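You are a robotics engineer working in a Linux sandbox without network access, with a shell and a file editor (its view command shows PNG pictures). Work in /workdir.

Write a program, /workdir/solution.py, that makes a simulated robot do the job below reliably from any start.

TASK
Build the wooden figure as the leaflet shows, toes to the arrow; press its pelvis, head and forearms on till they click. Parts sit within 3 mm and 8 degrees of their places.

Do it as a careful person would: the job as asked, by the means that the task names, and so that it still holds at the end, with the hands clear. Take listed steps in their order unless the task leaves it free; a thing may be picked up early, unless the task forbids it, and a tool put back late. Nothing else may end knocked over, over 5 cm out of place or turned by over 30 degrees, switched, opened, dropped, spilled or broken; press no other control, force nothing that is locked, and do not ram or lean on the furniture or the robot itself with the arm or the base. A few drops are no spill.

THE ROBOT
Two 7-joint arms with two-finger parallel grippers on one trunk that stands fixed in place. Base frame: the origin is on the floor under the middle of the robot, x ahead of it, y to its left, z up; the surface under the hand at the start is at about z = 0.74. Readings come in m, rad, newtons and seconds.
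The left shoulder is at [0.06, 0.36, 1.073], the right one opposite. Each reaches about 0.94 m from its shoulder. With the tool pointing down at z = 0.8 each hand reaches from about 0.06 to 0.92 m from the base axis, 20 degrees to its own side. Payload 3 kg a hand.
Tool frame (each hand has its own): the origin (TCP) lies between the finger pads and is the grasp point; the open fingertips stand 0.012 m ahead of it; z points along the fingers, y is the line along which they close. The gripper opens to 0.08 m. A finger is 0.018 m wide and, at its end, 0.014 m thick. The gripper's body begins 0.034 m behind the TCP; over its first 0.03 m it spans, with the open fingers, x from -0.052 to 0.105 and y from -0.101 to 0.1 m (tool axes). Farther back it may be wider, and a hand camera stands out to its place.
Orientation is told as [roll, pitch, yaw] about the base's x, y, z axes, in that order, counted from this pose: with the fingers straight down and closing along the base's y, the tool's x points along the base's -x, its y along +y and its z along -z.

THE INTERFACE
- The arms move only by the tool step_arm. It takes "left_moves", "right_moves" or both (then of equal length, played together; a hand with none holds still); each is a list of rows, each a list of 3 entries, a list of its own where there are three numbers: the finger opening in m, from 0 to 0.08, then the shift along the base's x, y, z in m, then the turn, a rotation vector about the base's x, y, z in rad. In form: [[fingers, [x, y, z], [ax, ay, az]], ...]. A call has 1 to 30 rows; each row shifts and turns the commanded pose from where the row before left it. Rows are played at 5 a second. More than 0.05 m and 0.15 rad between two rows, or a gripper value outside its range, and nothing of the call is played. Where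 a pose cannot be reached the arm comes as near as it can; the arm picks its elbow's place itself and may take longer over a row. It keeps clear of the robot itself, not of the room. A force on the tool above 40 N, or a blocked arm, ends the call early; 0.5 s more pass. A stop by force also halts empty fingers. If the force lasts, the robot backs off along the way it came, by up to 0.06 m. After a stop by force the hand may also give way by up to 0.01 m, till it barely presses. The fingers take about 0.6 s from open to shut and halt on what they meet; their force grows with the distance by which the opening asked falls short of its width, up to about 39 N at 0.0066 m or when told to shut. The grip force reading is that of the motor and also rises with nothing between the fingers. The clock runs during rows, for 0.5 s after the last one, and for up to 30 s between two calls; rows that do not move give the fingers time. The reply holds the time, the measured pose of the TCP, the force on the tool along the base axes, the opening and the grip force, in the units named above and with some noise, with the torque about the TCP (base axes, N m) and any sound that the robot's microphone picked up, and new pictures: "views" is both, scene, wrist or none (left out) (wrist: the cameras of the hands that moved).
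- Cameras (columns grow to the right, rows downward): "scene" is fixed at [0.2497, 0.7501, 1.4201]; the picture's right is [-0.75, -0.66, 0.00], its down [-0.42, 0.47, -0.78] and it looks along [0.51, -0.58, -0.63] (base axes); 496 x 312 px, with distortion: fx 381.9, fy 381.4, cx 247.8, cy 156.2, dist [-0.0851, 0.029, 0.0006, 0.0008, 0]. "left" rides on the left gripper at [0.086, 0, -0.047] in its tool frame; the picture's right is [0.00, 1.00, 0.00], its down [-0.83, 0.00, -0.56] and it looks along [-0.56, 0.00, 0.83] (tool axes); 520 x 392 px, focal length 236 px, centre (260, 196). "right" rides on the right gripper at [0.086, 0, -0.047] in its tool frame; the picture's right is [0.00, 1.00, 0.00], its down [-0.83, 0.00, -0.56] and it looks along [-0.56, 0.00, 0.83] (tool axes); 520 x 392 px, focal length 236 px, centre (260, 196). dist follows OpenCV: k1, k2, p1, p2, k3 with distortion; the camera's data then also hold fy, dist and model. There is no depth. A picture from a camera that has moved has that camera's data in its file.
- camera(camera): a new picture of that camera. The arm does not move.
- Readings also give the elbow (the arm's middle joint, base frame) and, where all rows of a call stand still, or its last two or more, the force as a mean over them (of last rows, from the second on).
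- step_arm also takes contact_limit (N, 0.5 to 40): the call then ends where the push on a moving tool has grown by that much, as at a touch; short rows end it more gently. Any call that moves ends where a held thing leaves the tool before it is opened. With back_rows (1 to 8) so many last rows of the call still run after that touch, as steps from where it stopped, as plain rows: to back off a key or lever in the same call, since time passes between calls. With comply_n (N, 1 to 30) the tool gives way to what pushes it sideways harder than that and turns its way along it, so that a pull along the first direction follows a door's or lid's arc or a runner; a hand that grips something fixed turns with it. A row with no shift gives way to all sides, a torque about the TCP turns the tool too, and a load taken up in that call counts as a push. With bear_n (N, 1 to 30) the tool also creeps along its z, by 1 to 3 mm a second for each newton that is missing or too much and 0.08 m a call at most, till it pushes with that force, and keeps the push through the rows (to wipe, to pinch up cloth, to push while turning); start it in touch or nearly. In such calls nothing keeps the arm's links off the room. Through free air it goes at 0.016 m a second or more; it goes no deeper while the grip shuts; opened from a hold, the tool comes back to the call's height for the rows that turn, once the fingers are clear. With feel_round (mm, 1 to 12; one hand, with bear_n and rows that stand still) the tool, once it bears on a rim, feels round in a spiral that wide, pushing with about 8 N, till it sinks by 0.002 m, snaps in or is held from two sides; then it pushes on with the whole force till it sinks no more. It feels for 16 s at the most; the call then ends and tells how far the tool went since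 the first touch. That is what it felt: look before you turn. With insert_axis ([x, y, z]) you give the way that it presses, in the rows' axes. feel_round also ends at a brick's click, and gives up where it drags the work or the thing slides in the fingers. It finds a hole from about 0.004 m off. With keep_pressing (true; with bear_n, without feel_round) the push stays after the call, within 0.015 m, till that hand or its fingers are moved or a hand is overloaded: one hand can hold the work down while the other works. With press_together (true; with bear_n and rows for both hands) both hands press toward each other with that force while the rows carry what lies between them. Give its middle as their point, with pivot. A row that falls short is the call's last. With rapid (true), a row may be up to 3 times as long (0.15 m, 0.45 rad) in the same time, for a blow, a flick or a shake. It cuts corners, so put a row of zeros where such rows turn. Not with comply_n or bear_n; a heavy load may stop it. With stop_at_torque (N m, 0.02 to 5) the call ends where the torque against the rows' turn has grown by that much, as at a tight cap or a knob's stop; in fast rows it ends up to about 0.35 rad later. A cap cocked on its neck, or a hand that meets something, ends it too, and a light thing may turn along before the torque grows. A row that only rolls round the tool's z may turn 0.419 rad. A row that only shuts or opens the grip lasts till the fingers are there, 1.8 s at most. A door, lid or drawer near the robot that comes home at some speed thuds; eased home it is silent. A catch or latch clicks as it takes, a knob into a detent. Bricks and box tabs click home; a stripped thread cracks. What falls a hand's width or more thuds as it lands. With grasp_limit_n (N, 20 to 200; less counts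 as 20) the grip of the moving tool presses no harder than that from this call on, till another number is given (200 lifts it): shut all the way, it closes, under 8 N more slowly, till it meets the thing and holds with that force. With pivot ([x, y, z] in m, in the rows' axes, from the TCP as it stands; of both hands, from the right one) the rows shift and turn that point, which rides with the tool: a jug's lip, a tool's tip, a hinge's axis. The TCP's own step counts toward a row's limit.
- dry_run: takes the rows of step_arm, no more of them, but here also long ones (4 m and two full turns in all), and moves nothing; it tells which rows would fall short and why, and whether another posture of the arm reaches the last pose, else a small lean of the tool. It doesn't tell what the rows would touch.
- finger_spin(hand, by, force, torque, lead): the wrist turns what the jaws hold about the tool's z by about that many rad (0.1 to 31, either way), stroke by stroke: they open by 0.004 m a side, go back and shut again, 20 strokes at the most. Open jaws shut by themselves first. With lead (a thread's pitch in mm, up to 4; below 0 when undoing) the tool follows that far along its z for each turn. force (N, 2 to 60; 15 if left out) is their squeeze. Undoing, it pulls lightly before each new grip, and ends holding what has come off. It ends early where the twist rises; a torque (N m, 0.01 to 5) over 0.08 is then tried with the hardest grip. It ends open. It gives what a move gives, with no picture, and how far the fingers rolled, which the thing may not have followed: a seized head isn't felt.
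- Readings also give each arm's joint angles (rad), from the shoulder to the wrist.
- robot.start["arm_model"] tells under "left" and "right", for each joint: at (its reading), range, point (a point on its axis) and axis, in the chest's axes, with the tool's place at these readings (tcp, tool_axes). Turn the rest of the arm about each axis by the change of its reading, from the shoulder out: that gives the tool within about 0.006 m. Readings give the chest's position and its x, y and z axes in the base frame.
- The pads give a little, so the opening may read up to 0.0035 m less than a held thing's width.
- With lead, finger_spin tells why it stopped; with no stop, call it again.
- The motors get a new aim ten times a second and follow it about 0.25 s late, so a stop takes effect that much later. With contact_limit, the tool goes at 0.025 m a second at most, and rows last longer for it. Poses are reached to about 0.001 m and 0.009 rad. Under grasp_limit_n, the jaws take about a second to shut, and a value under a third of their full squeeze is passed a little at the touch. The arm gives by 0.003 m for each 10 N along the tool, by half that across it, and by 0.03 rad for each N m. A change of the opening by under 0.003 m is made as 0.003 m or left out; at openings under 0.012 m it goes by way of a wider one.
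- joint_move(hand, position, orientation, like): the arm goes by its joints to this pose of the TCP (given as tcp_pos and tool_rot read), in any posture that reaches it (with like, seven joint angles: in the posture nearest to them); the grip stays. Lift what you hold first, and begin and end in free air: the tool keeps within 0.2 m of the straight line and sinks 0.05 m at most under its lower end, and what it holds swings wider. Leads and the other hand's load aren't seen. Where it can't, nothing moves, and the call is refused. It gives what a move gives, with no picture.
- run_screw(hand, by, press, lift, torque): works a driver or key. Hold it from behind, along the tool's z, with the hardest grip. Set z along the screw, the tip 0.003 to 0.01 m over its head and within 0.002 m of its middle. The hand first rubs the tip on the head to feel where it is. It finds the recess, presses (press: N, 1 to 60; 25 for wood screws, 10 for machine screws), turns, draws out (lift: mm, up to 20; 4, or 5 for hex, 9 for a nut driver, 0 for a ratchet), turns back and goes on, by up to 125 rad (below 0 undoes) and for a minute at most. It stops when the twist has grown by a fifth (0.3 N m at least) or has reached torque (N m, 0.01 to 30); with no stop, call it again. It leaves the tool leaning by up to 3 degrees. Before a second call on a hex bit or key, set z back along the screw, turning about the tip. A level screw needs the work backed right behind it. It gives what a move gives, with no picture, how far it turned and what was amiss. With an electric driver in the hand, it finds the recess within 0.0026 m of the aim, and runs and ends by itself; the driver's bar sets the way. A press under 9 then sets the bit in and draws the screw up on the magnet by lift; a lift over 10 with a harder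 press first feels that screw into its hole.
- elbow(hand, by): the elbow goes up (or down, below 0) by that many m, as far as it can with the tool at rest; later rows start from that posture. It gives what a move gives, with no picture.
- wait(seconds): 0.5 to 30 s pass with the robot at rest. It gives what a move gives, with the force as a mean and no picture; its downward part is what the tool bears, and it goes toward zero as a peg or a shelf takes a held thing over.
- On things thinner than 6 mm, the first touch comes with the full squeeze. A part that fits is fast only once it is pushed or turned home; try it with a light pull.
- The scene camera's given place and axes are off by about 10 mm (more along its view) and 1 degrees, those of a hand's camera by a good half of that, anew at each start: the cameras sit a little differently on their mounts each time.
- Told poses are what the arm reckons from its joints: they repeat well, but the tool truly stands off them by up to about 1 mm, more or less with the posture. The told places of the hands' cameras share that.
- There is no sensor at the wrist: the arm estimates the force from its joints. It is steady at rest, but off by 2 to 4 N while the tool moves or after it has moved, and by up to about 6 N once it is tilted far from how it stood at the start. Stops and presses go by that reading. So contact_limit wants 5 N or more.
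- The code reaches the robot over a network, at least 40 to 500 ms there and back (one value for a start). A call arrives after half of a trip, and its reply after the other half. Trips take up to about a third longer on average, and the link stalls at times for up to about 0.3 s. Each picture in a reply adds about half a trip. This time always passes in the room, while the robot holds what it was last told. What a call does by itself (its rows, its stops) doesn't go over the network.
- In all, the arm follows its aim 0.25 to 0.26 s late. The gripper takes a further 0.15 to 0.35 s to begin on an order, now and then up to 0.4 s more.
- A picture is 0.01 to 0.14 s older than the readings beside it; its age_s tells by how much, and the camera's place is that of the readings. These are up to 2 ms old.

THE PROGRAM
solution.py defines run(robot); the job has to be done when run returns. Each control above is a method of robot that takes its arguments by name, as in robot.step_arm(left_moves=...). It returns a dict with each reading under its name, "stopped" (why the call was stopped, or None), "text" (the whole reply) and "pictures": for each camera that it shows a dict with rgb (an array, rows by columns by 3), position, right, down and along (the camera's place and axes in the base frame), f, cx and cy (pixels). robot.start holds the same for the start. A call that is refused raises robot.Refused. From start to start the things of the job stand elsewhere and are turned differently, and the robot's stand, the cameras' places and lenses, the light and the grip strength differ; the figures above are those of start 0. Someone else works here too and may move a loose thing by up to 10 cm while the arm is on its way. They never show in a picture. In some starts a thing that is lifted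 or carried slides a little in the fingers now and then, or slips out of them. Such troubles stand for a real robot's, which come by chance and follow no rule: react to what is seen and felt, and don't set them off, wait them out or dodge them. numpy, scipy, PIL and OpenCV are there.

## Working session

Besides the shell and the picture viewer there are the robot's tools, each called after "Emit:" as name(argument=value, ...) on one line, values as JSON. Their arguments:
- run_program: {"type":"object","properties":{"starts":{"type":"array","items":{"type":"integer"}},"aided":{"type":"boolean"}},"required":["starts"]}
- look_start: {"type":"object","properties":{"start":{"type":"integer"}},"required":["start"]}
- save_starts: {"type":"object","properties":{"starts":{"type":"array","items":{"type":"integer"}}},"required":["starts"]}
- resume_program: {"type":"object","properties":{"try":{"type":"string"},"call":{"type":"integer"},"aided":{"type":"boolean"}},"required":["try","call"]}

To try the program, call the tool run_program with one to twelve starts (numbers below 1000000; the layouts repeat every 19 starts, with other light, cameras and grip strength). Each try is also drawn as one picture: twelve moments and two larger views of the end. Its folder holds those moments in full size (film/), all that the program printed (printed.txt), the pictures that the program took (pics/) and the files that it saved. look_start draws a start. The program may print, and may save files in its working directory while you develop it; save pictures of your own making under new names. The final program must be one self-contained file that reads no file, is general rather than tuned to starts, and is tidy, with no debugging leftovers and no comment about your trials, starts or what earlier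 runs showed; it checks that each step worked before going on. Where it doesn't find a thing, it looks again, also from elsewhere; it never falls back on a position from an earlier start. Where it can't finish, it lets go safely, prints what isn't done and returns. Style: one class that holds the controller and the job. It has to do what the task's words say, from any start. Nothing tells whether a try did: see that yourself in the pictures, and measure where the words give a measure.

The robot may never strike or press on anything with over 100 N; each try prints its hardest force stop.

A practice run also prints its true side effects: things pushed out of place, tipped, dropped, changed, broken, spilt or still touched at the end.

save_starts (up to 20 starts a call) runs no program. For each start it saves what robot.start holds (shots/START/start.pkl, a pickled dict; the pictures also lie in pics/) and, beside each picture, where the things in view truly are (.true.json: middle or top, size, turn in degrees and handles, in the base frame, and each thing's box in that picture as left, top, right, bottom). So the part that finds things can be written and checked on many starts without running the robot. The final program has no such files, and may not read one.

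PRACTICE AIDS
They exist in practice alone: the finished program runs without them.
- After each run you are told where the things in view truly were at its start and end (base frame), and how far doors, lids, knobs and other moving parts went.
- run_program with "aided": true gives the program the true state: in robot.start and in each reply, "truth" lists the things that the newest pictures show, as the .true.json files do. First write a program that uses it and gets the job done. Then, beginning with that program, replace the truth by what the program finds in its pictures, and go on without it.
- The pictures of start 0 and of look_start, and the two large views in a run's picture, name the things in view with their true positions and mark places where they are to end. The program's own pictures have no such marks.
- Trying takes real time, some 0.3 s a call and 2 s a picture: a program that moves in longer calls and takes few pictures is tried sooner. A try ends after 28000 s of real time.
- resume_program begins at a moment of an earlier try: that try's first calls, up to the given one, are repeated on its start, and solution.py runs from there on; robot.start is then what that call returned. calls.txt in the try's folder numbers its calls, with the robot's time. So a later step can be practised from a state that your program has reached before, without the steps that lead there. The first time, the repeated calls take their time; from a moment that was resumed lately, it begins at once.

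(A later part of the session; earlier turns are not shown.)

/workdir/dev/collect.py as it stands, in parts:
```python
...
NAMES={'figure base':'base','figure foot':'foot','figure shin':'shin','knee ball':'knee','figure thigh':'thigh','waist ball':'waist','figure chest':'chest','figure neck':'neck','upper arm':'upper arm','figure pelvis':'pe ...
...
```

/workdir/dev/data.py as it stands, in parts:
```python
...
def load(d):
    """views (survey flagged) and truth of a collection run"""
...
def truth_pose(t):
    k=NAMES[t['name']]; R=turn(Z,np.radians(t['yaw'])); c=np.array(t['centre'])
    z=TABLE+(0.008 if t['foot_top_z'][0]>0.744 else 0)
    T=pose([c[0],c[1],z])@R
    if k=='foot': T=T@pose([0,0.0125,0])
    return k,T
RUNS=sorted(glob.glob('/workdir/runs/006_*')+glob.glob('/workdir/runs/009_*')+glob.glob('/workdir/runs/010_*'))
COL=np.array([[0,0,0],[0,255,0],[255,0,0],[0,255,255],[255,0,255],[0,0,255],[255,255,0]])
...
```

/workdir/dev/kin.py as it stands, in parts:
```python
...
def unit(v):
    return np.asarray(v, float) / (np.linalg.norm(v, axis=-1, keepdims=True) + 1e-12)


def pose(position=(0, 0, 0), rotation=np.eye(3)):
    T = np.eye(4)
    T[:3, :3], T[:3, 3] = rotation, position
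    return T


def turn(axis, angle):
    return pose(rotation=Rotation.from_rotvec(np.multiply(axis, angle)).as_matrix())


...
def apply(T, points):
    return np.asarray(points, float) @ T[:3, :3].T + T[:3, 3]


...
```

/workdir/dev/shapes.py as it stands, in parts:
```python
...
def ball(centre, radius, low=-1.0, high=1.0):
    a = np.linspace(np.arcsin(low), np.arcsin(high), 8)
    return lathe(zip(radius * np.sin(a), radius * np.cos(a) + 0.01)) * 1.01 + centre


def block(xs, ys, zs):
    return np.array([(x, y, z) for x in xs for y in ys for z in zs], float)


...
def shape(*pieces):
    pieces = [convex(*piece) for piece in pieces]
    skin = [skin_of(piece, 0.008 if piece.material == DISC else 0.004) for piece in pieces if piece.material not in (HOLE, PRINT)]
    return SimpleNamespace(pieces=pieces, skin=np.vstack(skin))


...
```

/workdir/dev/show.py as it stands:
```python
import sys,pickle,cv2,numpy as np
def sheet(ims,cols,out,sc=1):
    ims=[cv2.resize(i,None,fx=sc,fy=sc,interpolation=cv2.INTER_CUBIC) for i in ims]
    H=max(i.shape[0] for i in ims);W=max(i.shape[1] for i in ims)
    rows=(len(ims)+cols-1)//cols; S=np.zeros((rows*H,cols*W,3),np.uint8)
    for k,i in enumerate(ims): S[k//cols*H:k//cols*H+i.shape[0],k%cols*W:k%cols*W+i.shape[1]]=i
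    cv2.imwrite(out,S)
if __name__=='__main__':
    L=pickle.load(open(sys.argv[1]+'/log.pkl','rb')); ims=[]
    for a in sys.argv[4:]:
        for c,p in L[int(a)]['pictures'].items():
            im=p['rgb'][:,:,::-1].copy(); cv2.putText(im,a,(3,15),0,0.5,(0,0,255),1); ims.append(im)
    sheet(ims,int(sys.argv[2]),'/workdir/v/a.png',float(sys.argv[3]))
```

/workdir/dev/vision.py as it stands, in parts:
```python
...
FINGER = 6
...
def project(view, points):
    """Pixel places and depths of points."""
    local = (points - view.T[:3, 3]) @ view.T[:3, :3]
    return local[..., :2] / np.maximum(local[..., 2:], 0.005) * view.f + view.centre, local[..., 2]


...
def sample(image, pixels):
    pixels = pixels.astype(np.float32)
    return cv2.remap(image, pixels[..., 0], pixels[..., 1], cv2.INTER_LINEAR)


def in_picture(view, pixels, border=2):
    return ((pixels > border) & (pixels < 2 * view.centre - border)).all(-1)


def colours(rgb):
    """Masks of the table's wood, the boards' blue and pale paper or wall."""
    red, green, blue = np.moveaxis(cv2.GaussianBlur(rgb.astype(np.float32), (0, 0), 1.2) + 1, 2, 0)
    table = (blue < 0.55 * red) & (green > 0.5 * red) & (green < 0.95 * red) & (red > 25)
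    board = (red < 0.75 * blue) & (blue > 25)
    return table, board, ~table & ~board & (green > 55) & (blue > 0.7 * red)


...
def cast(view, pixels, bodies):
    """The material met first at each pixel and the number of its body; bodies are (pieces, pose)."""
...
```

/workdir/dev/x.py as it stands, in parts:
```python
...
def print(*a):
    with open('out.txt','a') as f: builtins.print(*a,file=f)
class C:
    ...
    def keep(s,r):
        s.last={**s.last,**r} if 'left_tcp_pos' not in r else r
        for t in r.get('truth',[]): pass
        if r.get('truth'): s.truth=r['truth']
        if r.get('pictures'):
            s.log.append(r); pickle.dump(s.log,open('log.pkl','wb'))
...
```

View /workdir/v/a.png

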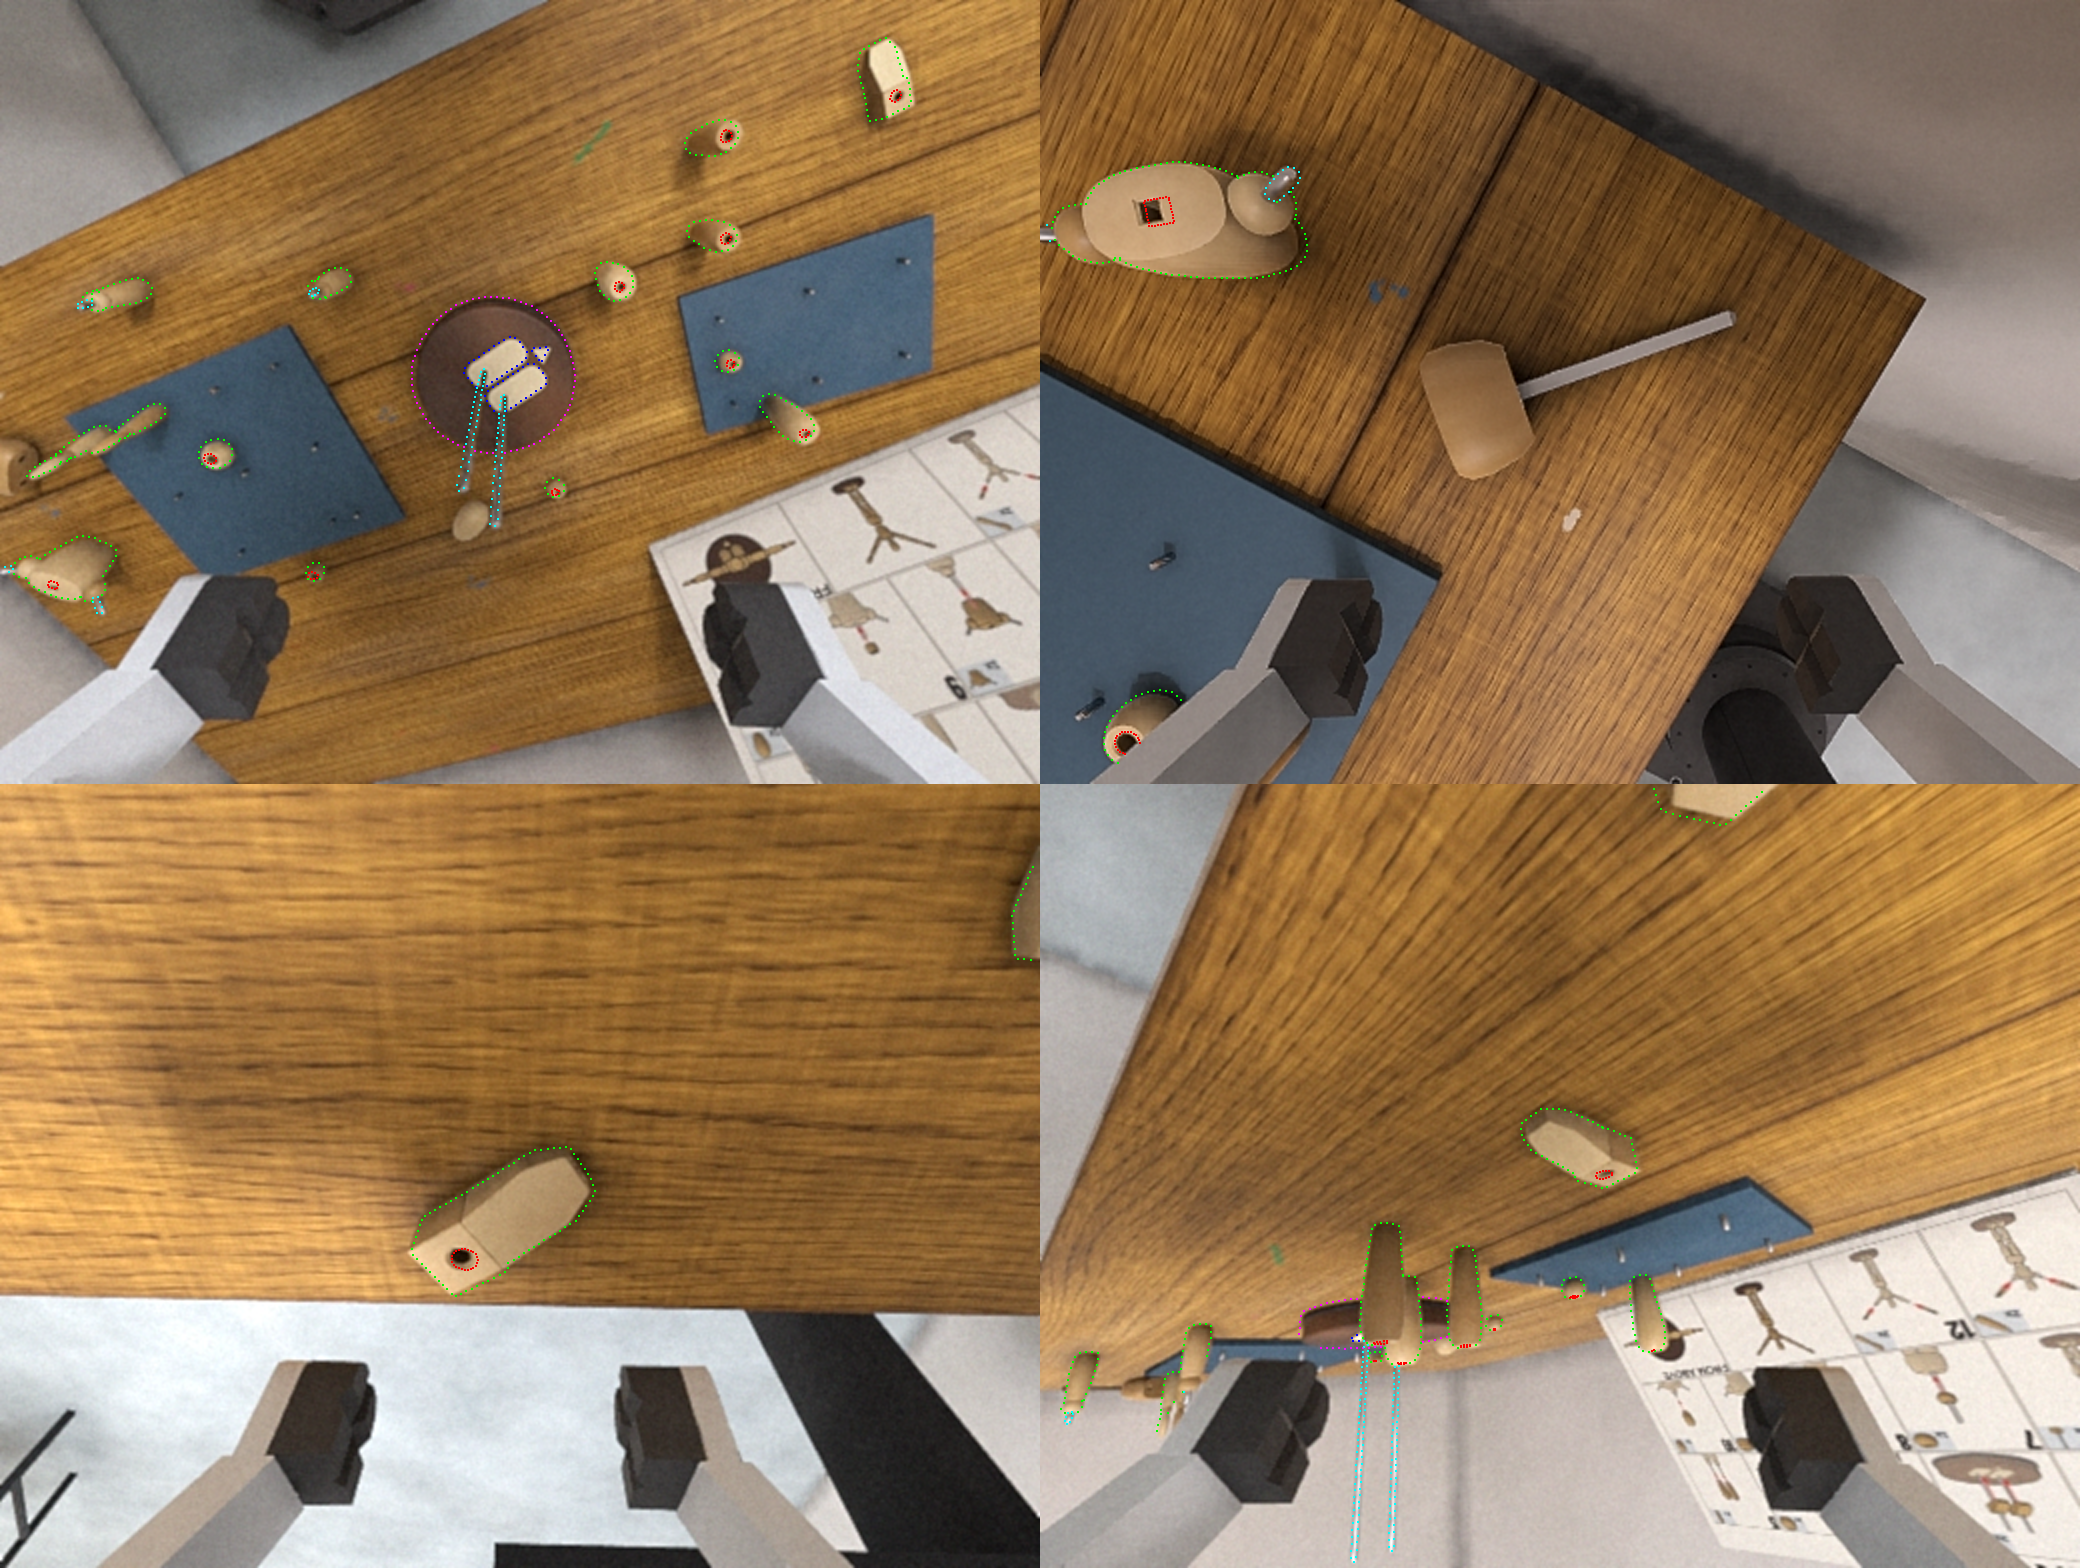

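```bash
cd /workdir; cat > dev/label.py <<'E'
from data import *
IGN=255
def hull_mask(v,pts,m,grow=0):
    px,d=project(v,pts)
    if d.min()<0.006:
        if d.max()<0.006: return
        px=px[d>=0.006]
    h=cv2.convexHull(np.clip((px+0.5)*2-0.5,-4000,4000).astype(np.float32))
    h=np.round(h*8).astype(np.int32); cv2.fillConvexPoly(m,h,1,shift=3); cv2.polylines(m,[h],True,1,2+2*grow,shift=3)
def render(v,bodies,ignore=(),boards=()):
    """2x label map; ignore = point sets whose hulls are don't-care"""
    m=np.zeros((784,1040),np.uint8); lab=m.copy()
    for k,T in bodies:
        for p in SHAPES[k].pieces: hull_mask(v,apply(T,p.corners),m)
    B=[(SHAPES[k].pieces,T) for k,T in bodies]+[(v.fingers,v.tool)]
    for y0 in range(0,784,196):
      for x0 in range(0,1040,260):
        r,c=np.nonzero(m[y0:y0+196,x0:x0+260]); r+=y0; c+=x0
        if len(r):
            mat,_=cast(v,(np.column_stack([c,r])+0.5)/2-0.5,B); lab[r,c]=np.where(mat==FINGER,IGN,mat)
    f=np.zeros_like(m)
    for p in v.fingers: hull_mask(v,apply(v.tool,p.corners),f)
    g=np.zeros_like(m)
    for pts in ignore: hull_mask(v,pts,g)
    lab[(g>0)&(lab==0)]=IGN; lab[(g>0)&(lab>=DISC)]=IGN
    g[:]=0
    for pts in boards: hull_mask(v,pts,g)
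    if g.any():
        L=np.log(cv2.GaussianBlur(v.rgb.astype(np.float32),(0,0),0.7)[...,0]+12); med=cv2.medianBlur(np.clip(L*45,0,255).astype(np.uint8),21)/45
        odd=cv2.dilate((abs(L-med)>0.2).astype(np.uint8),np.ones((3,3)))
        near=cv2.dilate(((lab>0)&(lab<IGN)).astype(np.uint8),np.ones((13,13)))
        lab[(g>0)&(lab==0)&(near==0)&(cv2.resize(odd,None,fx=2,fy=2,interpolation=0)>0)]=IGN
    return lab
def board_box(t,inset=0.008):
    s=np.array(t['size'])/2-inset
    return apply(pose([*t['centre'][:2],0])@turn(Z,np.radians(t['yaw'])),block([-s[0],s[0]],[-s[1],s[1]],[0.748,0.757]))
def spots(v,bodies):
    out=[]
    for k,T in bodies:
        P=SHAPES[k].pieces
        for p in ([P[0],P[1],P[4],P[5]] if k=='base' else [P[0]]+[p for p in P if p.material==STEEL]):
            px,d=project(v,apply(T,p.centre))
            if d>0.03 and in_picture(v,px): out.append([*px,p.radius*v.f/d,d])
    return np.array(out).reshape(-1,4)
def save(name,items):
    os.makedirs('/workdir/lab',exist_ok=True)
    np.save(f'/workdir/lab/{name}_rgb.npy',np.array([i[0] for i in items])); np.save(f'/workdir/lab/{name}_lab.npy',np.array([i[1] for i in items]))
    pickle.dump([i[2] for i in items],open(f'/workdir/lab/{name}_spots.pkl','wb'))
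if __name__=='__main__':
    for d in RUNS[int(sys.argv[1])::2]:
        t0=time.time(); V,tr=load(d); known=[t for t in tr if t['name'] in NAMES]
        B=[truth_pose(t) for t in known if t['tilt']<5]
        ign=[ball(np.array(t['centre'])*1000,max(t['size'])*500+4)/1000 for t in known if t['tilt']>=5]
        ign=[np.column_stack([p[:,:2],np.clip(p[:,2],0.74,0.782)]) for p in ign]
        boards=[board_box(t) for t in tr if t['name']=='peg board']
        nf=sum(k=='forearm' for k,_ in B); print(d,len(known),nf,len(boards),{t['name'] for t in tr if t['name'] not in NAMES})
        if len(known)!=18: continue
        save(os.path.basename(d),[(v.rgb,render(v,B,ign,boards),spots(v,B)) for v in V]); print(time.time()-t0,flush=True)
E
export OPENBLAS_NUM_THREADS=1; (python dev/label.py 0 > /tmp/l0.txt 2>&1 &  python dev/label.py 1 >/tmp/l1.txt 2>&1; wait); cat /tmp/l0.txt /tmp/l1.txt; df -h /workdir | tail -1
```

```text
/workdir/runs/006_start19 16 0 0 set()
/workdir/runs/006_start21 16 0 0 set()
/workdir/runs/006_start24 17 1 0 set()
/workdir/runs/006_start29 17 1 0 set()
/workdir/runs/006_start34 18 2 0 set()
1.1425585746765137
/workdir/runs/009_start38 17 1 0 set()
/workdir/runs/010_start40 16 0 0 set()
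/workdir/runs/010_start42 16 0 0 set()
/workdir/runs/010_start44 18 2 2 {'peg board'}
3.9999210834503174
/workdir/runs/010_start46 17 1 0 set()
/workdir/runs/010_start48 18 2 0 set()
3.7516205310821533
/workdir/runs/006_start20 16 0 0 set()
/workdir/runs/006_start23 17 1 0 set()
/workdir/runs/006_start27 18 2 2 {'peg board'}
0.8932991027832031
/workdir/runs/006_start32 16 0 0 set()
/workdir/runs/006_start35 16 0 0 set()
/workdir/runs/010_start39 18 2 2 {'peg board'}
4.583693027496338
/workdir/runs/010_start41 18 2 0 set()
4.568398475646973
/workdir/runs/010_start43 18 2 2 {'peg board'}
5.156962156295776
/workdir/runs/010_start45 17 1 0 set()
/workdir/runs/010_start47 17 1 0 set()
/dev/vda        252G  2.6G   79G   4% /
```

```bash
cd /workdir; python - <<'E'
import re
s=open('dev/label.py').read()
s=s[:s.index("if __name__")]+'''def find_boards(V):
    xs,ys=np.arange(0.25,1.1,0.002),np.arange(-0.7,0.7,0.002); G=block(xs,ys,[0.748]).reshape(len(xs),-1,3); n=np.zeros(G.shape[:2]); k=n.copy()
    for v in V:
        px,d=project(v,G); t,b,_=colours(v.rgb); ok=(d>0)&(np.linalg.norm(G-v.T[:3,3],axis=2)<0.55)
        n+=ok*sample((t|b).astype(np.uint8),px); k+=ok*sample(b.astype(np.uint8),px)
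    m=cv2.morphologyEx(((k>0.5*n)&(k>1)).astype(np.uint8),cv2.MORPH_OPEN,np.ones((5,5))); out=[]
    for c in cv2.findContours(m,cv2.RETR_EXTERNAL,1)[0]:
        if cv2.contourArea(c)*4>12000:
            p=cv2.boxPoints(cv2.minAreaRect(c)); out.append(np.column_stack([0.25+0.002*p[:,1],-0.7+0.002*p[:,0]]))
    return out
def prism(p,z0,z1,inset=0.0):
    p=p-unit(p-p.mean(0))*inset
    return np.vstack([np.column_stack([p,np.full(4,z)]) for z in (z0,z1)])
if __name__=='__main__':
    for d in RUNS[int(sys.argv[1])::2]:
        t0=time.time(); V,tr=load(d); known=[t for t in tr if t['name'] in NAMES]
        B=[truth_pose(t) for t in known if t['tilt']<5]
        ign=[ball(np.array(t['centre'])*1000,max(t['size'])*500+4)/1000 for t in known if t['tilt']>=5]
        ign=[np.column_stack([p[:,:2],np.clip(p[:,2],0.74,0.782)]) for p in ign]
        bs=find_boards([v for v in V if v.survey]); boards=[prism(p,0.748,0.757,0.012) for p in bs]
        nf=sum(k=='forearm' for k,_ in B); print(d,nf,[(p.mean(0).round(3).tolist(),(1000*np.linalg.norm(np.diff(p[:3],axis=0),axis=1)).round().tolist()) for p in bs],[t['centre'][:2] for t in known if 'forearm' in t['name']])
        items=[]
        for v in V:
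            lab=render(v,B,ign,boards)
            if nf<2:
                p=min(bs,key=lambda p:p[:,1].mean()); g=np.zeros_like(lab); hull_mask(v,prism(p,0.748,0.822,0.02),g)
                lab[(g>0)&(lab==0)&(cv2.resize(cv2.erode(colours(v.rgb)[1].astype(np.uint8),np.ones((3,3))),None,fx=2,fy=2,interpolation=0)==0)]=IGN
            items.append((v.rgb,lab,spots(v,B)))
        save(os.path.basename(d),items)
'''
open('dev/label.py','w').write(s)
E
export OPENBLAS_NUM_THREADS=1; (python dev/label.py 0 > /tmp/l0.txt 2>&1 &  python dev/label.py 1 >/tmp/l1.txt 2>&1; wait); cat /tmp/l0.txt /tmp/l1.txt | cut -c15-
```

```text
006_start19 0 [([0.781000018119812, 0.32899999618530273], [131.0, 188.0]), ([0.7260000109672546, -0.20399999618530273], [211.0, 231.0])] []
006_start21 0 [([0.5519999861717224, 0.36000001430511475], [189.0, 130.0]), ([0.5139999985694885, -0.24199999868869781], [209.0, 233.0])] []
006_start24 1 [([0.7490000128746033, 0.2590000033378601], [132.0, 189.0]), ([0.718999981880188, -0.3109999895095825], [226.0, 206.0])] [[0.64, -0.34]]
006_start29 1 [([0.7860000133514404, -0.3050000071525574], [231.0, 210.0]), ([0.6940000057220459, 0.34200000762939453], [188.0, 128.0])] [[0.715, -0.349]]
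006_start34 2 [([0.7390000224113464, 0.20000000298023224], [184.0, 126.0]), ([0.7580000162124634, -0.37599998712539673], [208.0, 227.0])] [[0.675, -0.396], [0.667, -0.455]]
009_start38 1 [([0.7829999923706055, 0.33000001311302185], [130.0, 188.0]), ([0.7250000238418579, -0.2029999941587448], [208.0, 230.0])] [[0.646, -0.229]]
010_start40 0 [([0.5509999990463257, 0.36000001430511475], [185.0, 126.0]), ([0.5139999985694885, -0.24300000071525574], [206.0, 229.0])] []
010_start42 0 [([0.7369999885559082, 0.24799999594688416], [188.0, 130.0]), ([0.7049999833106995, -0.29899999499320984], [231.0, 209.0])] []
010_start44 2 [([0.7770000100135803, 0.30399999022483826], [128.0, 187.0]), ([0.718999981880188, -0.20800000429153442], [206.0, 228.0])] [[0.64, -0.24], [0.64, -0.3]]
010_start46 1 [([0.7289999723434448, 0.23000000417232513], [184.0, 126.0]), ([0.718999981880188, -0.3070000112056732], [226.0, 202.0])] [[0.64, -0.34]]
010_start48 2 [([0.7870000004768372, -0.3059999942779541], [232.0, 210.0]), ([0.6940000057220459, 0.3409999907016754], [186.0, 124.0])] [[0.715, -0.349], [0.725, -0.408]]
006_start20 0 [([0.7710000276565552, 0.23999999463558197], [188.0, 130.0]), ([0.7860000133514404, -0.26499998569488525], [209.0, 229.0])] []
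006_start23 1 [([0.7369999885559082, 0.25099998712539673], [130.0, 190.0]), ([0.7049999833106995, -0.30000001192092896], [229.0, 210.0])] [[0.628, -0.333]]
006_start27 2 [([0.7300000190734863, 0.23100000619888306], [186.0, 128.0]), ([0.7200000286102295, -0.3089999854564667], [204.0, 226.0])] [[0.64, -0.34], [0.64, -0.4]]
006_start32 0 [([0.5889999866485596, 0.20000000298023224], [184.0, 126.0]), ([0.5379999876022339, -0.367000013589859], [226.0, 204.0])] []
006_start35 0 [([0.7879999876022339, 0.23000000417232513], [188.0, 128.0]), ([0.8140000104904175, -0.34200000762939453], [229.0, 210.0])] []
010_start39 2 [([0.7699999809265137, 0.2370000034570694], [187.0, 129.0]), ([0.7870000004768372, -0.26499998569488525], [210.0, 230.0])] [[0.703, -0.271], [0.686, -0.329]]
010_start41 2 [([0.5440000295639038, 0.35499998927116394], [130.0, 190.0]), ([0.5199999809265137, -0.20900000631809235], [234.0, 208.0])] [[0.44, -0.24], [0.44, -0.3]]
010_start43 2 [([0.7480000257492065, 0.257999986410141], [130.0, 187.0]), ([0.7179999947547913, -0.30799999833106995], [228.0, 208.0])] [[0.64, -0.34], [0.64, -0.4]]
010_start45 1 [([0.7369999885559082, 0.296999990940094], [186.0, 130.0]), ([0.7179999947547913, -0.2590000033378601], [208.0, 230.0])] [[0.64, -0.29]]
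010_start47 1 [([0.7369999885559082, 0.3490000069141388], [186.0, 130.0]), ([0.7200000286102295, -0.20900000631809235], [208.0, 230.0])] [[0.64, -0.24]]
```

```bash
cd /workdir; cat > dev/train.py <<'E'
import numpy as np, cv2, glob, pickle, sys, time, os
cv2.setNumThreads(1)
LAYERS=[('-',3,10),('-',10,10),('v',10,14),('-',14,14),('v',14,20),('v',20,20),('v',20,20),('^',20,20),('^',20,14),('^',14,10),('^',10,10),('-',10,6)]
F=np.float32
def features(rgb):
    L=np.log(rgb.astype(F)+8); return np.stack([1.5*(L[...,1]-4.4),5*(L[...,0]-L[...,1])-1,3*(L[...,1]-L[...,2])-1])
def cols(x):
    C,B,H,W=x.shape; p=np.zeros((C,B,H+2,W+2),F); p[:,:,1:-1,1:-1]=x; c=np.empty((9,C,B,H,W),F)
    for k in range(9): c[k]=p[:,:,k//3:k//3+H,k%3:k%3+W]
    return c.reshape(9*C,-1)
def pool(x): x=x[:,:,::2]+x[:,:,1::2]; return (x[...,::2]+x[...,1::2])
def up(x): return x.repeat(2,3).repeat(2,2)
def forward(P,x,keep=None):
    skips=[]
    for i,((op,ci,co),(W,b)) in enumerate(zip(LAYERS,P)):
        if op=='v': skips.append(x); x=pool(x)*F(0.25)
        if op=='^': x=up(x)+skips.pop()
        c=cols(x); y=W@c; y+=b[:,None]; x=y.reshape(co,*x.shape[1:])
        if i<len(P)-1: x=np.maximum(x,F(0.1)*x)
        if keep is not None: keep.append((c,x))
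    return x
def backward(P,keep,g):
    G=[None]*len(P); skips=[]
    for i in range(len(P)-1,-1,-1):
        op,ci,co=LAYERS[i]; c,y=keep[i]; W=P[i][0]
        if i<len(P)-1: g=g*((y>0)*F(0.9)+F(0.1))
        gf=g.reshape(co,-1); G[i]=((c@gf.T).T,gf.sum(1))
        if i==0: break
        g=(W.reshape(co,9,ci)[:,::-1].transpose(2,1,0).reshape(ci,9*co)@cols(g)).reshape(ci,*g.shape[1:])
        if op=='^': skips.append(g); g=pool(g)
        if op=='v': g=up(g*F(0.25))+skips.pop()
    return G
def softmax(z): e=np.exp(z-z.max(0)); return e/e.sum(0)
def segment(P,rgb):
    x=features(cv2.copyMakeBorder(rgb,0,8,0,8,cv2.BORDER_REFLECT))[:,None]
    return softmax(forward(P,x))[:,0,:392,:520]
S=96
class Data:
    def __init__(s,names,seed):
        s.rng=np.random.default_rng(seed); s.items=[]
        for n in names:
            R=np.load(n+'_rgb.npy',mmap_mode='r'); L=np.load(n+'_lab.npy',mmap_mode='r'); sp=pickle.load(open(n+'_spots.pkl','rb'))
            s.items+=[(np.asarray(R[i]),np.asarray(L[i]),sp[i]) for i in range(len(R))]
        s.spots=np.array([[i,*p] for i,it in enumerate(s.items) for p in it[2]])
        w=1/np.maximum(s.spots[:,4],0.1)**2; s.cum=np.cumsum(w/w.sum()); s.hard=[]
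    def crop(s):
        r=s.rng; u=r.random()
        if u<0.68: i,x,y,rad,d=s.spots[min(np.searchsorted(s.cum,r.random()),len(s.cum)-1)]; c=np.array([x,y])+r.normal(0,10+0.45*rad,2)
        elif u<0.82 and s.hard: i,*c=s.hard[r.integers(len(s.hard))]; c=np.array(c)+r.normal(0,12,2)
        else: i=r.integers(len(s.items)); c=r.uniform([30,30],[490,362])
        rgb,lab,_=s.items[int(i)]; c=np.clip(c,20,[500,372])
        if r.random()<0.5: k=1; a=r.integers(4)*np.pi/2; c=np.floor(c)+0.5
        else: k=np.exp(r.uniform(-0.4,0.2)); a=r.uniform(0,6.283)
        A=k*np.array([[np.cos(a),-np.sin(a)],[np.sin(a),np.cos(a)]])*[r.choice([-1,1]),1]
        im=cv2.warpAffine(rgb,np.column_stack([A,c-A@np.full(2,(S-1)/2)]),(S,S),flags=cv2.INTER_CUBIC|cv2.WARP_INVERSE_MAP,borderMode=cv2.BORDER_REFLECT).astype(F)
        lb=cv2.warpAffine(lab,np.column_stack([A,2*c+0.5-A@np.full(2,(2*S-1)/2)]),(2*S,2*S),flags=cv2.INTER_NEAREST|cv2.WARP_INVERSE_MAP,borderValue=255)
        if r.random()<0.3: im=cv2.GaussianBlur(im,(0,0),r.uniform(0.3,0.9))
        elif r.random()<0.15: im=im+r.uniform(0,0.7)*(im-cv2.GaussianBlur(im,(0,0),1))
        im=np.maximum(im,0)/F(128); im=im**F(np.exp(r.normal(0,0.08)))*(128*np.exp(r.normal(0,0.2)+r.normal(0,0.035,3))).astype(F)
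        g=im.mean(2,keepdims=True); im=g+(im-g)*F(np.exp(r.normal(0,0.06)))
        if r.random()<0.5: im+=r.standard_normal((S,S,1),F)*F(r.uniform(0,3))+r.standard_normal((S,S,3),F)*F(r.uniform(0,2))
        t=np.stack([cv2.resize((lb==m).astype(F),(S,S),interpolation=cv2.INTER_AREA) for m in range(6)])
        ok=t.sum(0)>0.99; top=t.argmax(0).astype(np.uint8); K=np.ones((5,5),np.uint8)
        edge=cv2.dilate(top,K)!=cv2.erode(top,K)
        w=ok*(0.5+1.5*edge+0.5*(top>0)+2*cv2.dilate((t[2]+t[3]>0.2).astype(np.uint8),K))
        return features(np.clip(im,0,255)),t,w.astype(F),(i,A,c)
def quant(P):
    out=[]
    for W,b in P:
        s=np.maximum(abs(W).max(1,keepdims=True),1e-4)/31; s=s.astype(np.float16).astype(F); out.append(((np.round(W/s)*s).astype(F),b))
    return out
if __name__=='__main__':
    out,steps,lr0,init=sys.argv[1],int(sys.argv[2]),float(sys.argv[3]),sys.argv[4]
    names=[n[:-8] for n in sorted(glob.glob('/workdir/lab/*_rgb.npy')) if 'start44' not in n and 'start27' not in n]
    D=Data(names,int(time.time())); print(len(D.items),len(D.spots),flush=True); rng=np.random.default_rng(0)
    P=pickle.load(open(init,'rb')) if init!='-' else [((rng.standard_normal((co,9*ci))*np.sqrt((1.0 if op=='^' or co==6 else 2)/(9*ci))).astype(F),np.zeros(co,F)) for op,ci,co in LAYERS]
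    P=[[W.copy(),b.copy()] for W,b in P]; M=[[0*a for a in p] for p in P]; Q=[[0*a for a in p] for p in P]; run=0; t0=time.time(); B=6; norm=None
    for step in range(1,steps+1):
        G=[[0*a for a in p] for p in P]; Pq=quant(P) if step>0.8*steps else P
        for _ in range(B):
            x,t,w,(i,A,c)=D.crop(); keep=[]; p=softmax(forward(Pq,x[:,None],keep))[:,0]
            l=w*(t*np.log((t+1e-6)/(p+1e-6))).sum(0); run+=l.mean()/B
            bad=cv2.blur(l,(7,7))
            if bad.max()>1.2 and step>500:
                yy,xx=np.unravel_index(bad.argmax(),bad.shape); D.hard.append((i,*(c+A@(np.array([xx,yy])-(S-1)/2)))); D.hard=D.hard[-3000:]
            for a,g in zip(G,backward(Pq,keep,((p-t)*w/F(S*S*B))[:,None])): a[0]+=g[0]; a[1]+=g[1]
        n=np.sqrt(sum((a**2).sum() for g in G for a in g)); norm=n if norm is None else 0.98*norm+0.02*min(n,3*norm); k=F(min(1,2*norm/n))
        lr=lr0*min(step/200,1)*(0.01+0.99*min(1,(1-step/steps)/0.7))
        for p,g,m,q in zip(P,G,M,Q):
            for j in range(2):
                m[j]=0.9*m[j]+F(0.1)*k*g[j]; q[j]=0.99*q[j]+F(0.01)*(k*g[j])**2
                p[j]-=(F(lr)*(m[j]/F(1-0.9**step)/(np.sqrt(q[j]/F(1-0.99**step))+F(1e-8))+(F(0.03)*p[j] if j==0 else 0))).astype(F)
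        if step%500==0: print(step,round(run/500,4),int(time.time()-t0),flush=True); run=0; pickle.dump(P,open(out,'wb'))
    pickle.dump(quant(P),open(out,'wb'))
E
export OPENBLAS_NUM_THREADS=1; nohup python dev/train.py dev/net0.pkl 16000 0.003 - > /tmp/tr0.txt 2>&1 &
sleep 100; cat /tmp/tr0.txt
```

```text
592 6739
500 0.5748 35
1000 0.4266 70
```

```bash
cd /workdir
tail -3 /tmp/tr0.txt; cat > dev/t4.py <<'E'
from data import *
from show import sheet
import train
P=pickle.load(open(sys.argv[1],'rb')); V,tr=load('/workdir/runs/'+sys.argv[2]); ims=[]
for i in eval(sys.argv[3]):
    t=time.time(); p=train.segment(P,V[i].rgb); dt=time.time()-t
    c=np.tensordot(p[1:],COL[1:6],(0,0)); a=(1-p[0])[...,None]*0.55
    ims.append((V[i].rgb*(1-a)+c*0.55).astype(np.uint8)[...,::-1])
print(dt); sheet(ims,3,'v/a.png')
E
export OPENBLAS_NUM_THREADS=1; python dev/t4.py dev/net0.pkl 010_start44 '(3,20,35,40,9,5)'
```

```text
4000 0.2959 288
4500 0.2785 323
5000 0.266 362
0.1006929874420166
```

View /workdir/v/a.png

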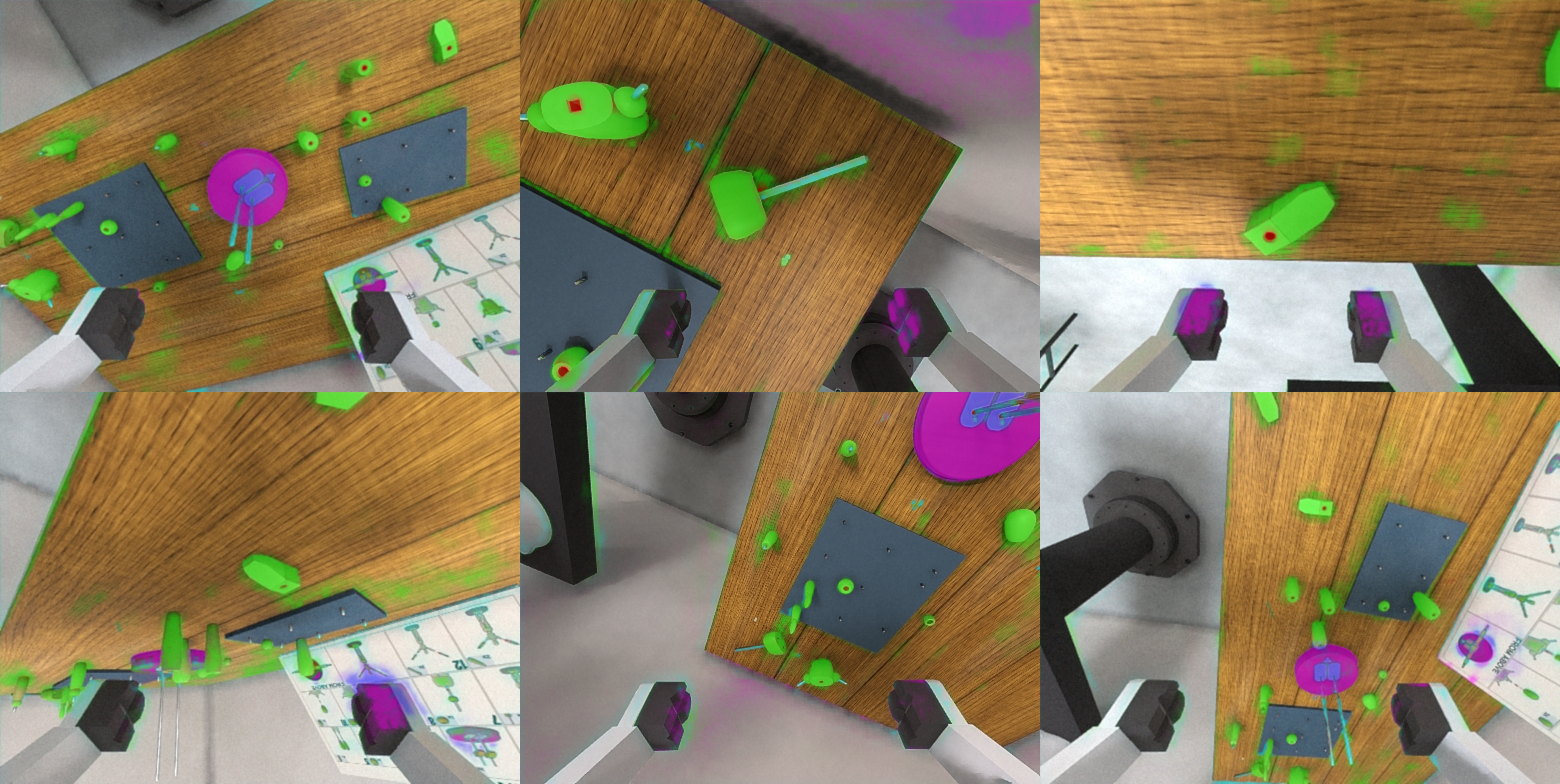

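```bash
cd /workdir; cat > dev/t5.py <<'E'
from data import *
from show import sheet
ims=[]
for run in ('010_start44','010_start39','010_start40','006_start35'):
    V,tr=load('/workdir/runs/'+run); V=[v for v in V if v.survey]
    xs,ys=np.arange(0.22,1.3,0.002),np.arange(-0.8,0.8,0.002); G=block(xs,ys,[0.745]).reshape(len(xs),-1,3)
    acc=np.zeros((4,)+G.shape[:2]); st=[]
    for v in V:
        px,d=project(v,G); f=np.ones((392,520),np.uint8)
        for p in v.fingers: cv2.fillConvexPoly(f,cv2.convexHull(project(v,apply(v.tool,p.corners))[0].astype(np.int32)),0)
        ok=(d>0)*sample(f,px)
        for a,m in zip(acc,colours(v.rgb)): a+=ok*sample(m.astype(np.uint8),px)
        acc[3]+=ok
    im=np.moveaxis(acc[[1,0,2]]/np.maximum(acc[3],1),0,2)*255
    ims.append(im[::-1,::-1].astype(np.uint8))
    if run in('010_start44','010_start39'):
        L=[v for v in V if v.hand=='left']; best=[]
        pap=(acc[2]>0.7*acc[3])&(acc[3]>1); tab=cv2.dilate((acc[0]>0.7*acc[3]).astype(np.uint8),np.ones((7,7)))>0
        e=G[pap&tab&(G[...,0]>0.6)&(G[...,0]<1)&(abs(G[...,1]-0.35)<0.2)][:,:2]
        vx,vy,x0,y0=cv2.fitLine(e.astype(np.float32),cv2.DIST_HUBER,0.003,.001,.001)[:,0]; u=np.array([vx,vy,0])*np.sign(vy); n=np.cross(u,Z)
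        def sc(p):
            uu=turn(Z,p[2])[:3,:3]@u; nn=np.cross(uu,Z); w=nn*np.cos(p[0])+Z*np.sin(p[0])
            P=np.array([x0,y0,0.745])+nn*p[1]+np.arange(-0.15,0.15,0.003)[:,None,None]*uu+np.arange(0.02,0.15,0.003)[None,:,None]*w
            A=[];M=[]
            for v in L:
                px,d=project(v,P); g=sample(cv2.GaussianBlur(v.rgb[...,2].astype(np.float32),(0,0),1.5),px); m=in_picture(v,px)&(px[...,1]<285)
                if m.sum()>300: A.append(g/np.median(g[m])); M.append(m)
            A=np.array(A);M=np.array(M); mu=(A*M).sum(0)/np.maximum(M.sum(0),1); return ((A-mu)**2*M).sum()/(M.sum(0)-1).clip(0).sum()
        from scipy.optimize import minimize
        r=min((minimize(sc,[s,0,0],method='Nelder-Mead',options=dict(initial_simplex=np.array([s,0,0])+np.vstack([np.zeros(3),np.diag([.1,.01,.03])]),maxfev=100)) for s in (0.7,1.0,1.3)),key=lambda r:r.fun)
        print(run,x0,y0,u,np.degrees(r.x[0]),r.x[1:]*1000,r.fun)
sheet(ims,2,'v/a.png')
E
export OPENBLAS_NUM_THREADS=1; python dev/t5.py
```

```text
010_start44 0.8350279 0.36944872 [0.49 0.87 0.  ] -5.201726392561795 [-34.84 250.  ] 0.06199714639693999
010_start39 0.85557383 0.35947374 [0.19 0.98 0.  ] 63.73465751767021 [ 25.64 238.5 ] 0.0048824689580097905
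```

View /workdir/v/a.png

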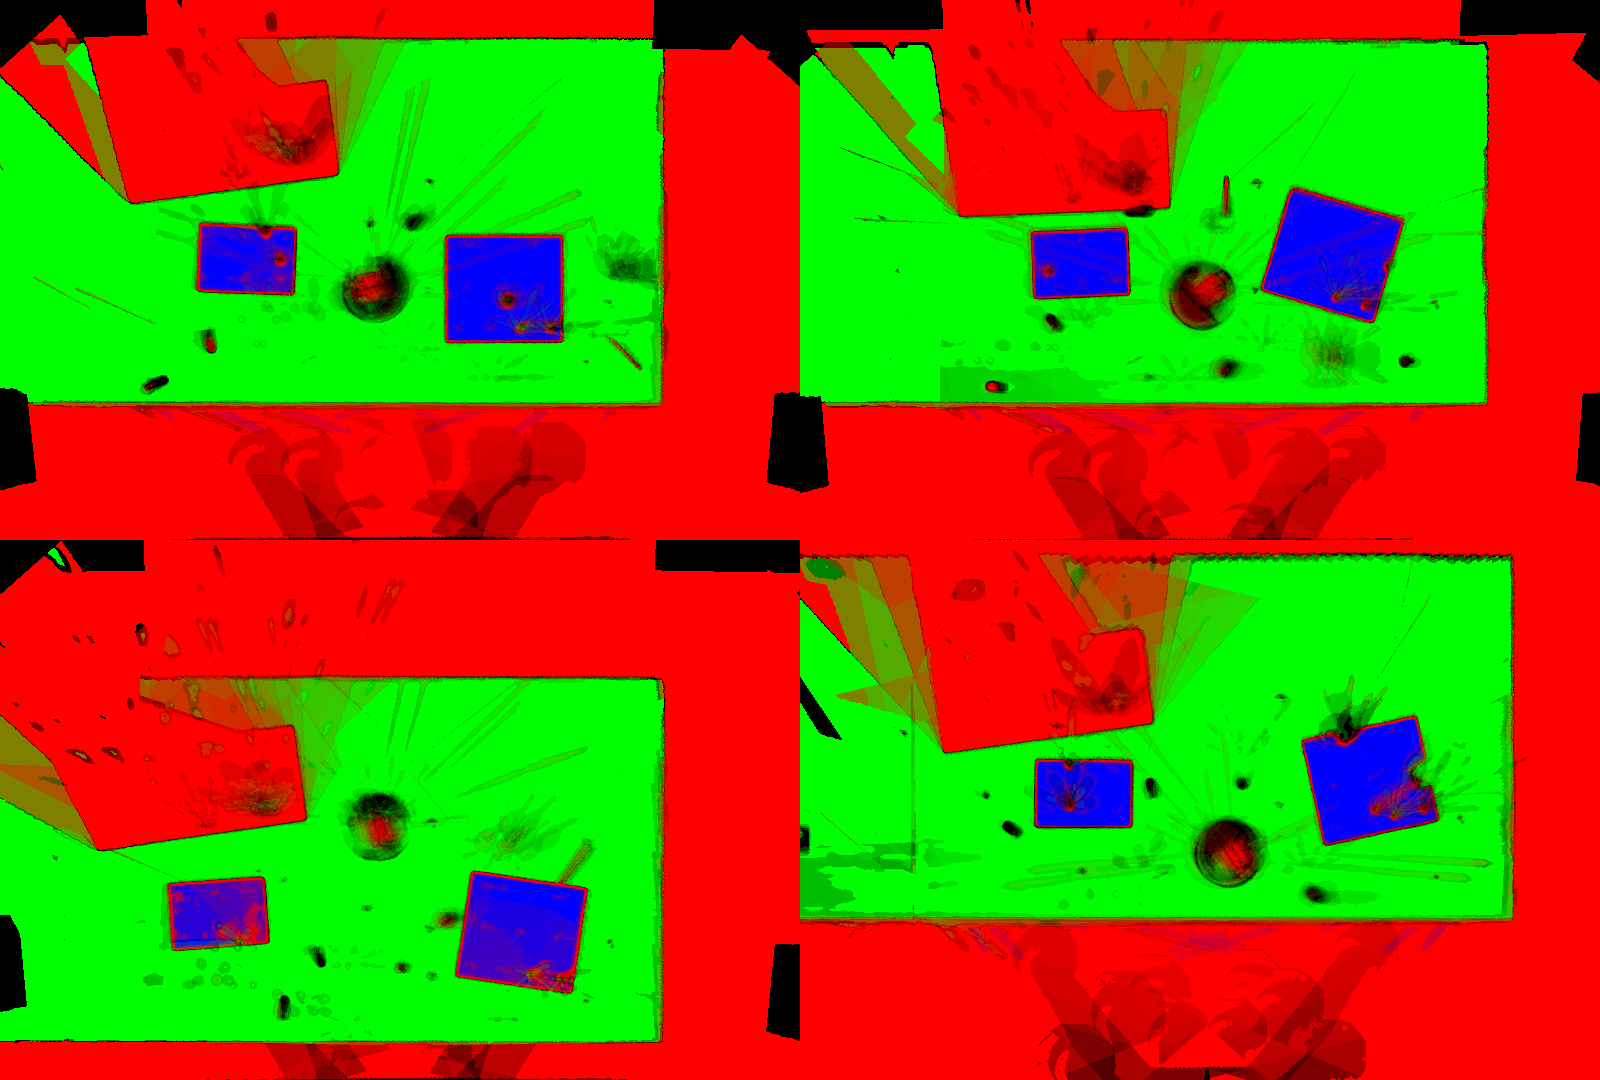

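```bash
cd /workdir; cat > dev/t6.py <<'E'
from data import *
from label import *
for d in RUNS:
    V,tr=load(d); V=[v for v in V if v.survey]; bs=find_boards(V); out=[]
    for h in HANDS:
        B=[];Pp=[];Tt=[]
        for v in V:
            if v.hand!=h: continue
            g=np.zeros((784,1040),np.uint8)
            for p in bs: hull_mask(v,prism(p,0.748,0.748,0.02),g)
            t,b,pa=colours(v.rgb); im=cv2.GaussianBlur(v.rgb.astype(np.float32),(0,0),1.2)+1; g=g[::2,::2]>0; g[280:]=0
            B.append(im[g&~t]); Tt.append(im[t][::20])
            g=np.zeros((784,1040),np.uint8); hull_mask(v,block([0.93,0.95],[0.3,0.42],[0.76,0.8]),g); g=g[::2,::2]>0; g[280:]=0; Pp.append(im[g&~t])
        B,Pp,Tt=map(np.vstack,(B,Pp,Tt)); f=lambda a,q:np.percentile(a[:,0]/a[:,2],q).round(2) if len(a) else 0
        out+=[h[0],'board',f(B,[20,50,80]),int(np.median(B[:,1])),'paper',f(Pp,[10,50]),int(np.median(Pp[:,1])) if len(Pp) else 0,'table',f(Tt,50)]
    print(d[-2:],*out)
E
export OPENBLAS_NUM_THREADS=1; python dev/t6.py; tail -1 /tmp/tr0.txt
```

```text
19 l board [0.59 0.61 0.65] 86 paper [1.02 1.04] 184 table 2.67 r board [0.57 0.58 0.6 ] 91 paper 0 0 table 2.48
20 l board [0.62 0.64 0.66] 91 paper [1.04 1.08] 172 table 2.7 r board [0.65 0.66 0.68] 90 paper 0 0 table 2.8
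21 l board [0.59 0.62 0.65] 94 paper [1.01 1.02] 197 table 2.62 r board [0.61 0.63 0.66] 112 paper 0 0 table 2.55
23 l board [0.6  0.62 0.64] 91 paper [1.04 1.09] 177 table 2.67 r board [0.57 0.58 0.61] 96 paper 0 0 table 2.5
24 l board [0.6  0.63 0.66] 90 paper [1.02 1.06] 184 table 2.67 r board [0.62 0.63 0.67] 149 paper 0 0 table 2.47
27 l board [0.68 0.7  0.72] 78 paper [1.15 1.21] 157 table 3.07 r board [0.66 0.67 0.71] 83 paper 0 0 table 2.93
29 l board [0.65 0.68 0.7 ] 93 paper [1.08 1.11] 170 table 2.83 r board [0.6  0.61 0.66] 95 paper 0 0 table 2.55
32 l board [0.69 0.71 0.74] 79 paper [1.12 1.14] 199 table 3.01 r board [0.69 0.71 0.74] 108 paper 0 0 table 2.89
34 l board [0.68 0.7  0.73] 89 paper [1.11 1.16] 176 table 2.95 r board [0.66 0.68 0.71] 98 paper 0 0 table 2.84
35 l board [0.64 0.66 0.68] 80 paper [1.06 1.11] 161 table 2.8 r board [0.64 0.66 0.69] 89 paper 0 0 table 2.76
38 l board [0.58 0.59 0.63] 89 paper [0.99 0.99] 208 table 2.59 r board [0.62 0.63 0.65] 93 paper 0 0 table 2.71
39 l board [0.65 0.67 0.7 ] 96 paper [1.07 1.1 ] 217 table 2.84 r board [0.61 0.62 0.64] 94 paper 0 0 table 2.6
40 l board [0.68 0.7  0.73] 114 paper [1.05 1.07] 246 table 2.9 r board [0.71 0.72 0.76] 126 paper 0 0 table 2.87
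41 l board [0.6  0.61 0.65] 82 paper [1.03 1.04] 195 table 2.62 r board [0.57 0.59 0.61] 97 paper 0 0 table 2.48
42 l board [0.6  0.62 0.65] 92 paper [1.03 1.04] 210 table 2.69 r board [0.63 0.64 0.65] 90 paper 0 0 table 2.71
43 l board [0.62 0.64 0.68] 96 paper [1.05 1.06] 222 table 2.7 r board [0.64 0.65 0.67] 87 paper 0 0 table 2.74
44 l board [0.64 0.66 0.69] 100 paper [1.08 1.09] 221 table 2.8 r board [0.69 0.7  0.73] 85 paper 0 0 table 3.03
45 l board [0.59 0.61 0.63] 93 paper [1.02 1.03] 200 table 2.62 r board [0.62 0.63 0.65] 111 paper 0 0 table 2.61
46 l board [0.67 0.69 0.72] 104 paper [1.11 1.13] 212 table 2.99 r board [0.71 0.72 0.75] 103 paper 0 0 table 3.01
47 l board [0.61 0.63 0.67] 84 paper [1.04 1.05] 211 table 2.75 r board [0.6  0.62 0.64] 86 paper 0 0 table 2.69
48 l board [0.61 0.64 0.67] 86 paper [1.04 1.04] 184 table 2.73 r board [0.62 0.63 0.67] 72 paper 0 0 table 2.73
6500 0.2517 460
```

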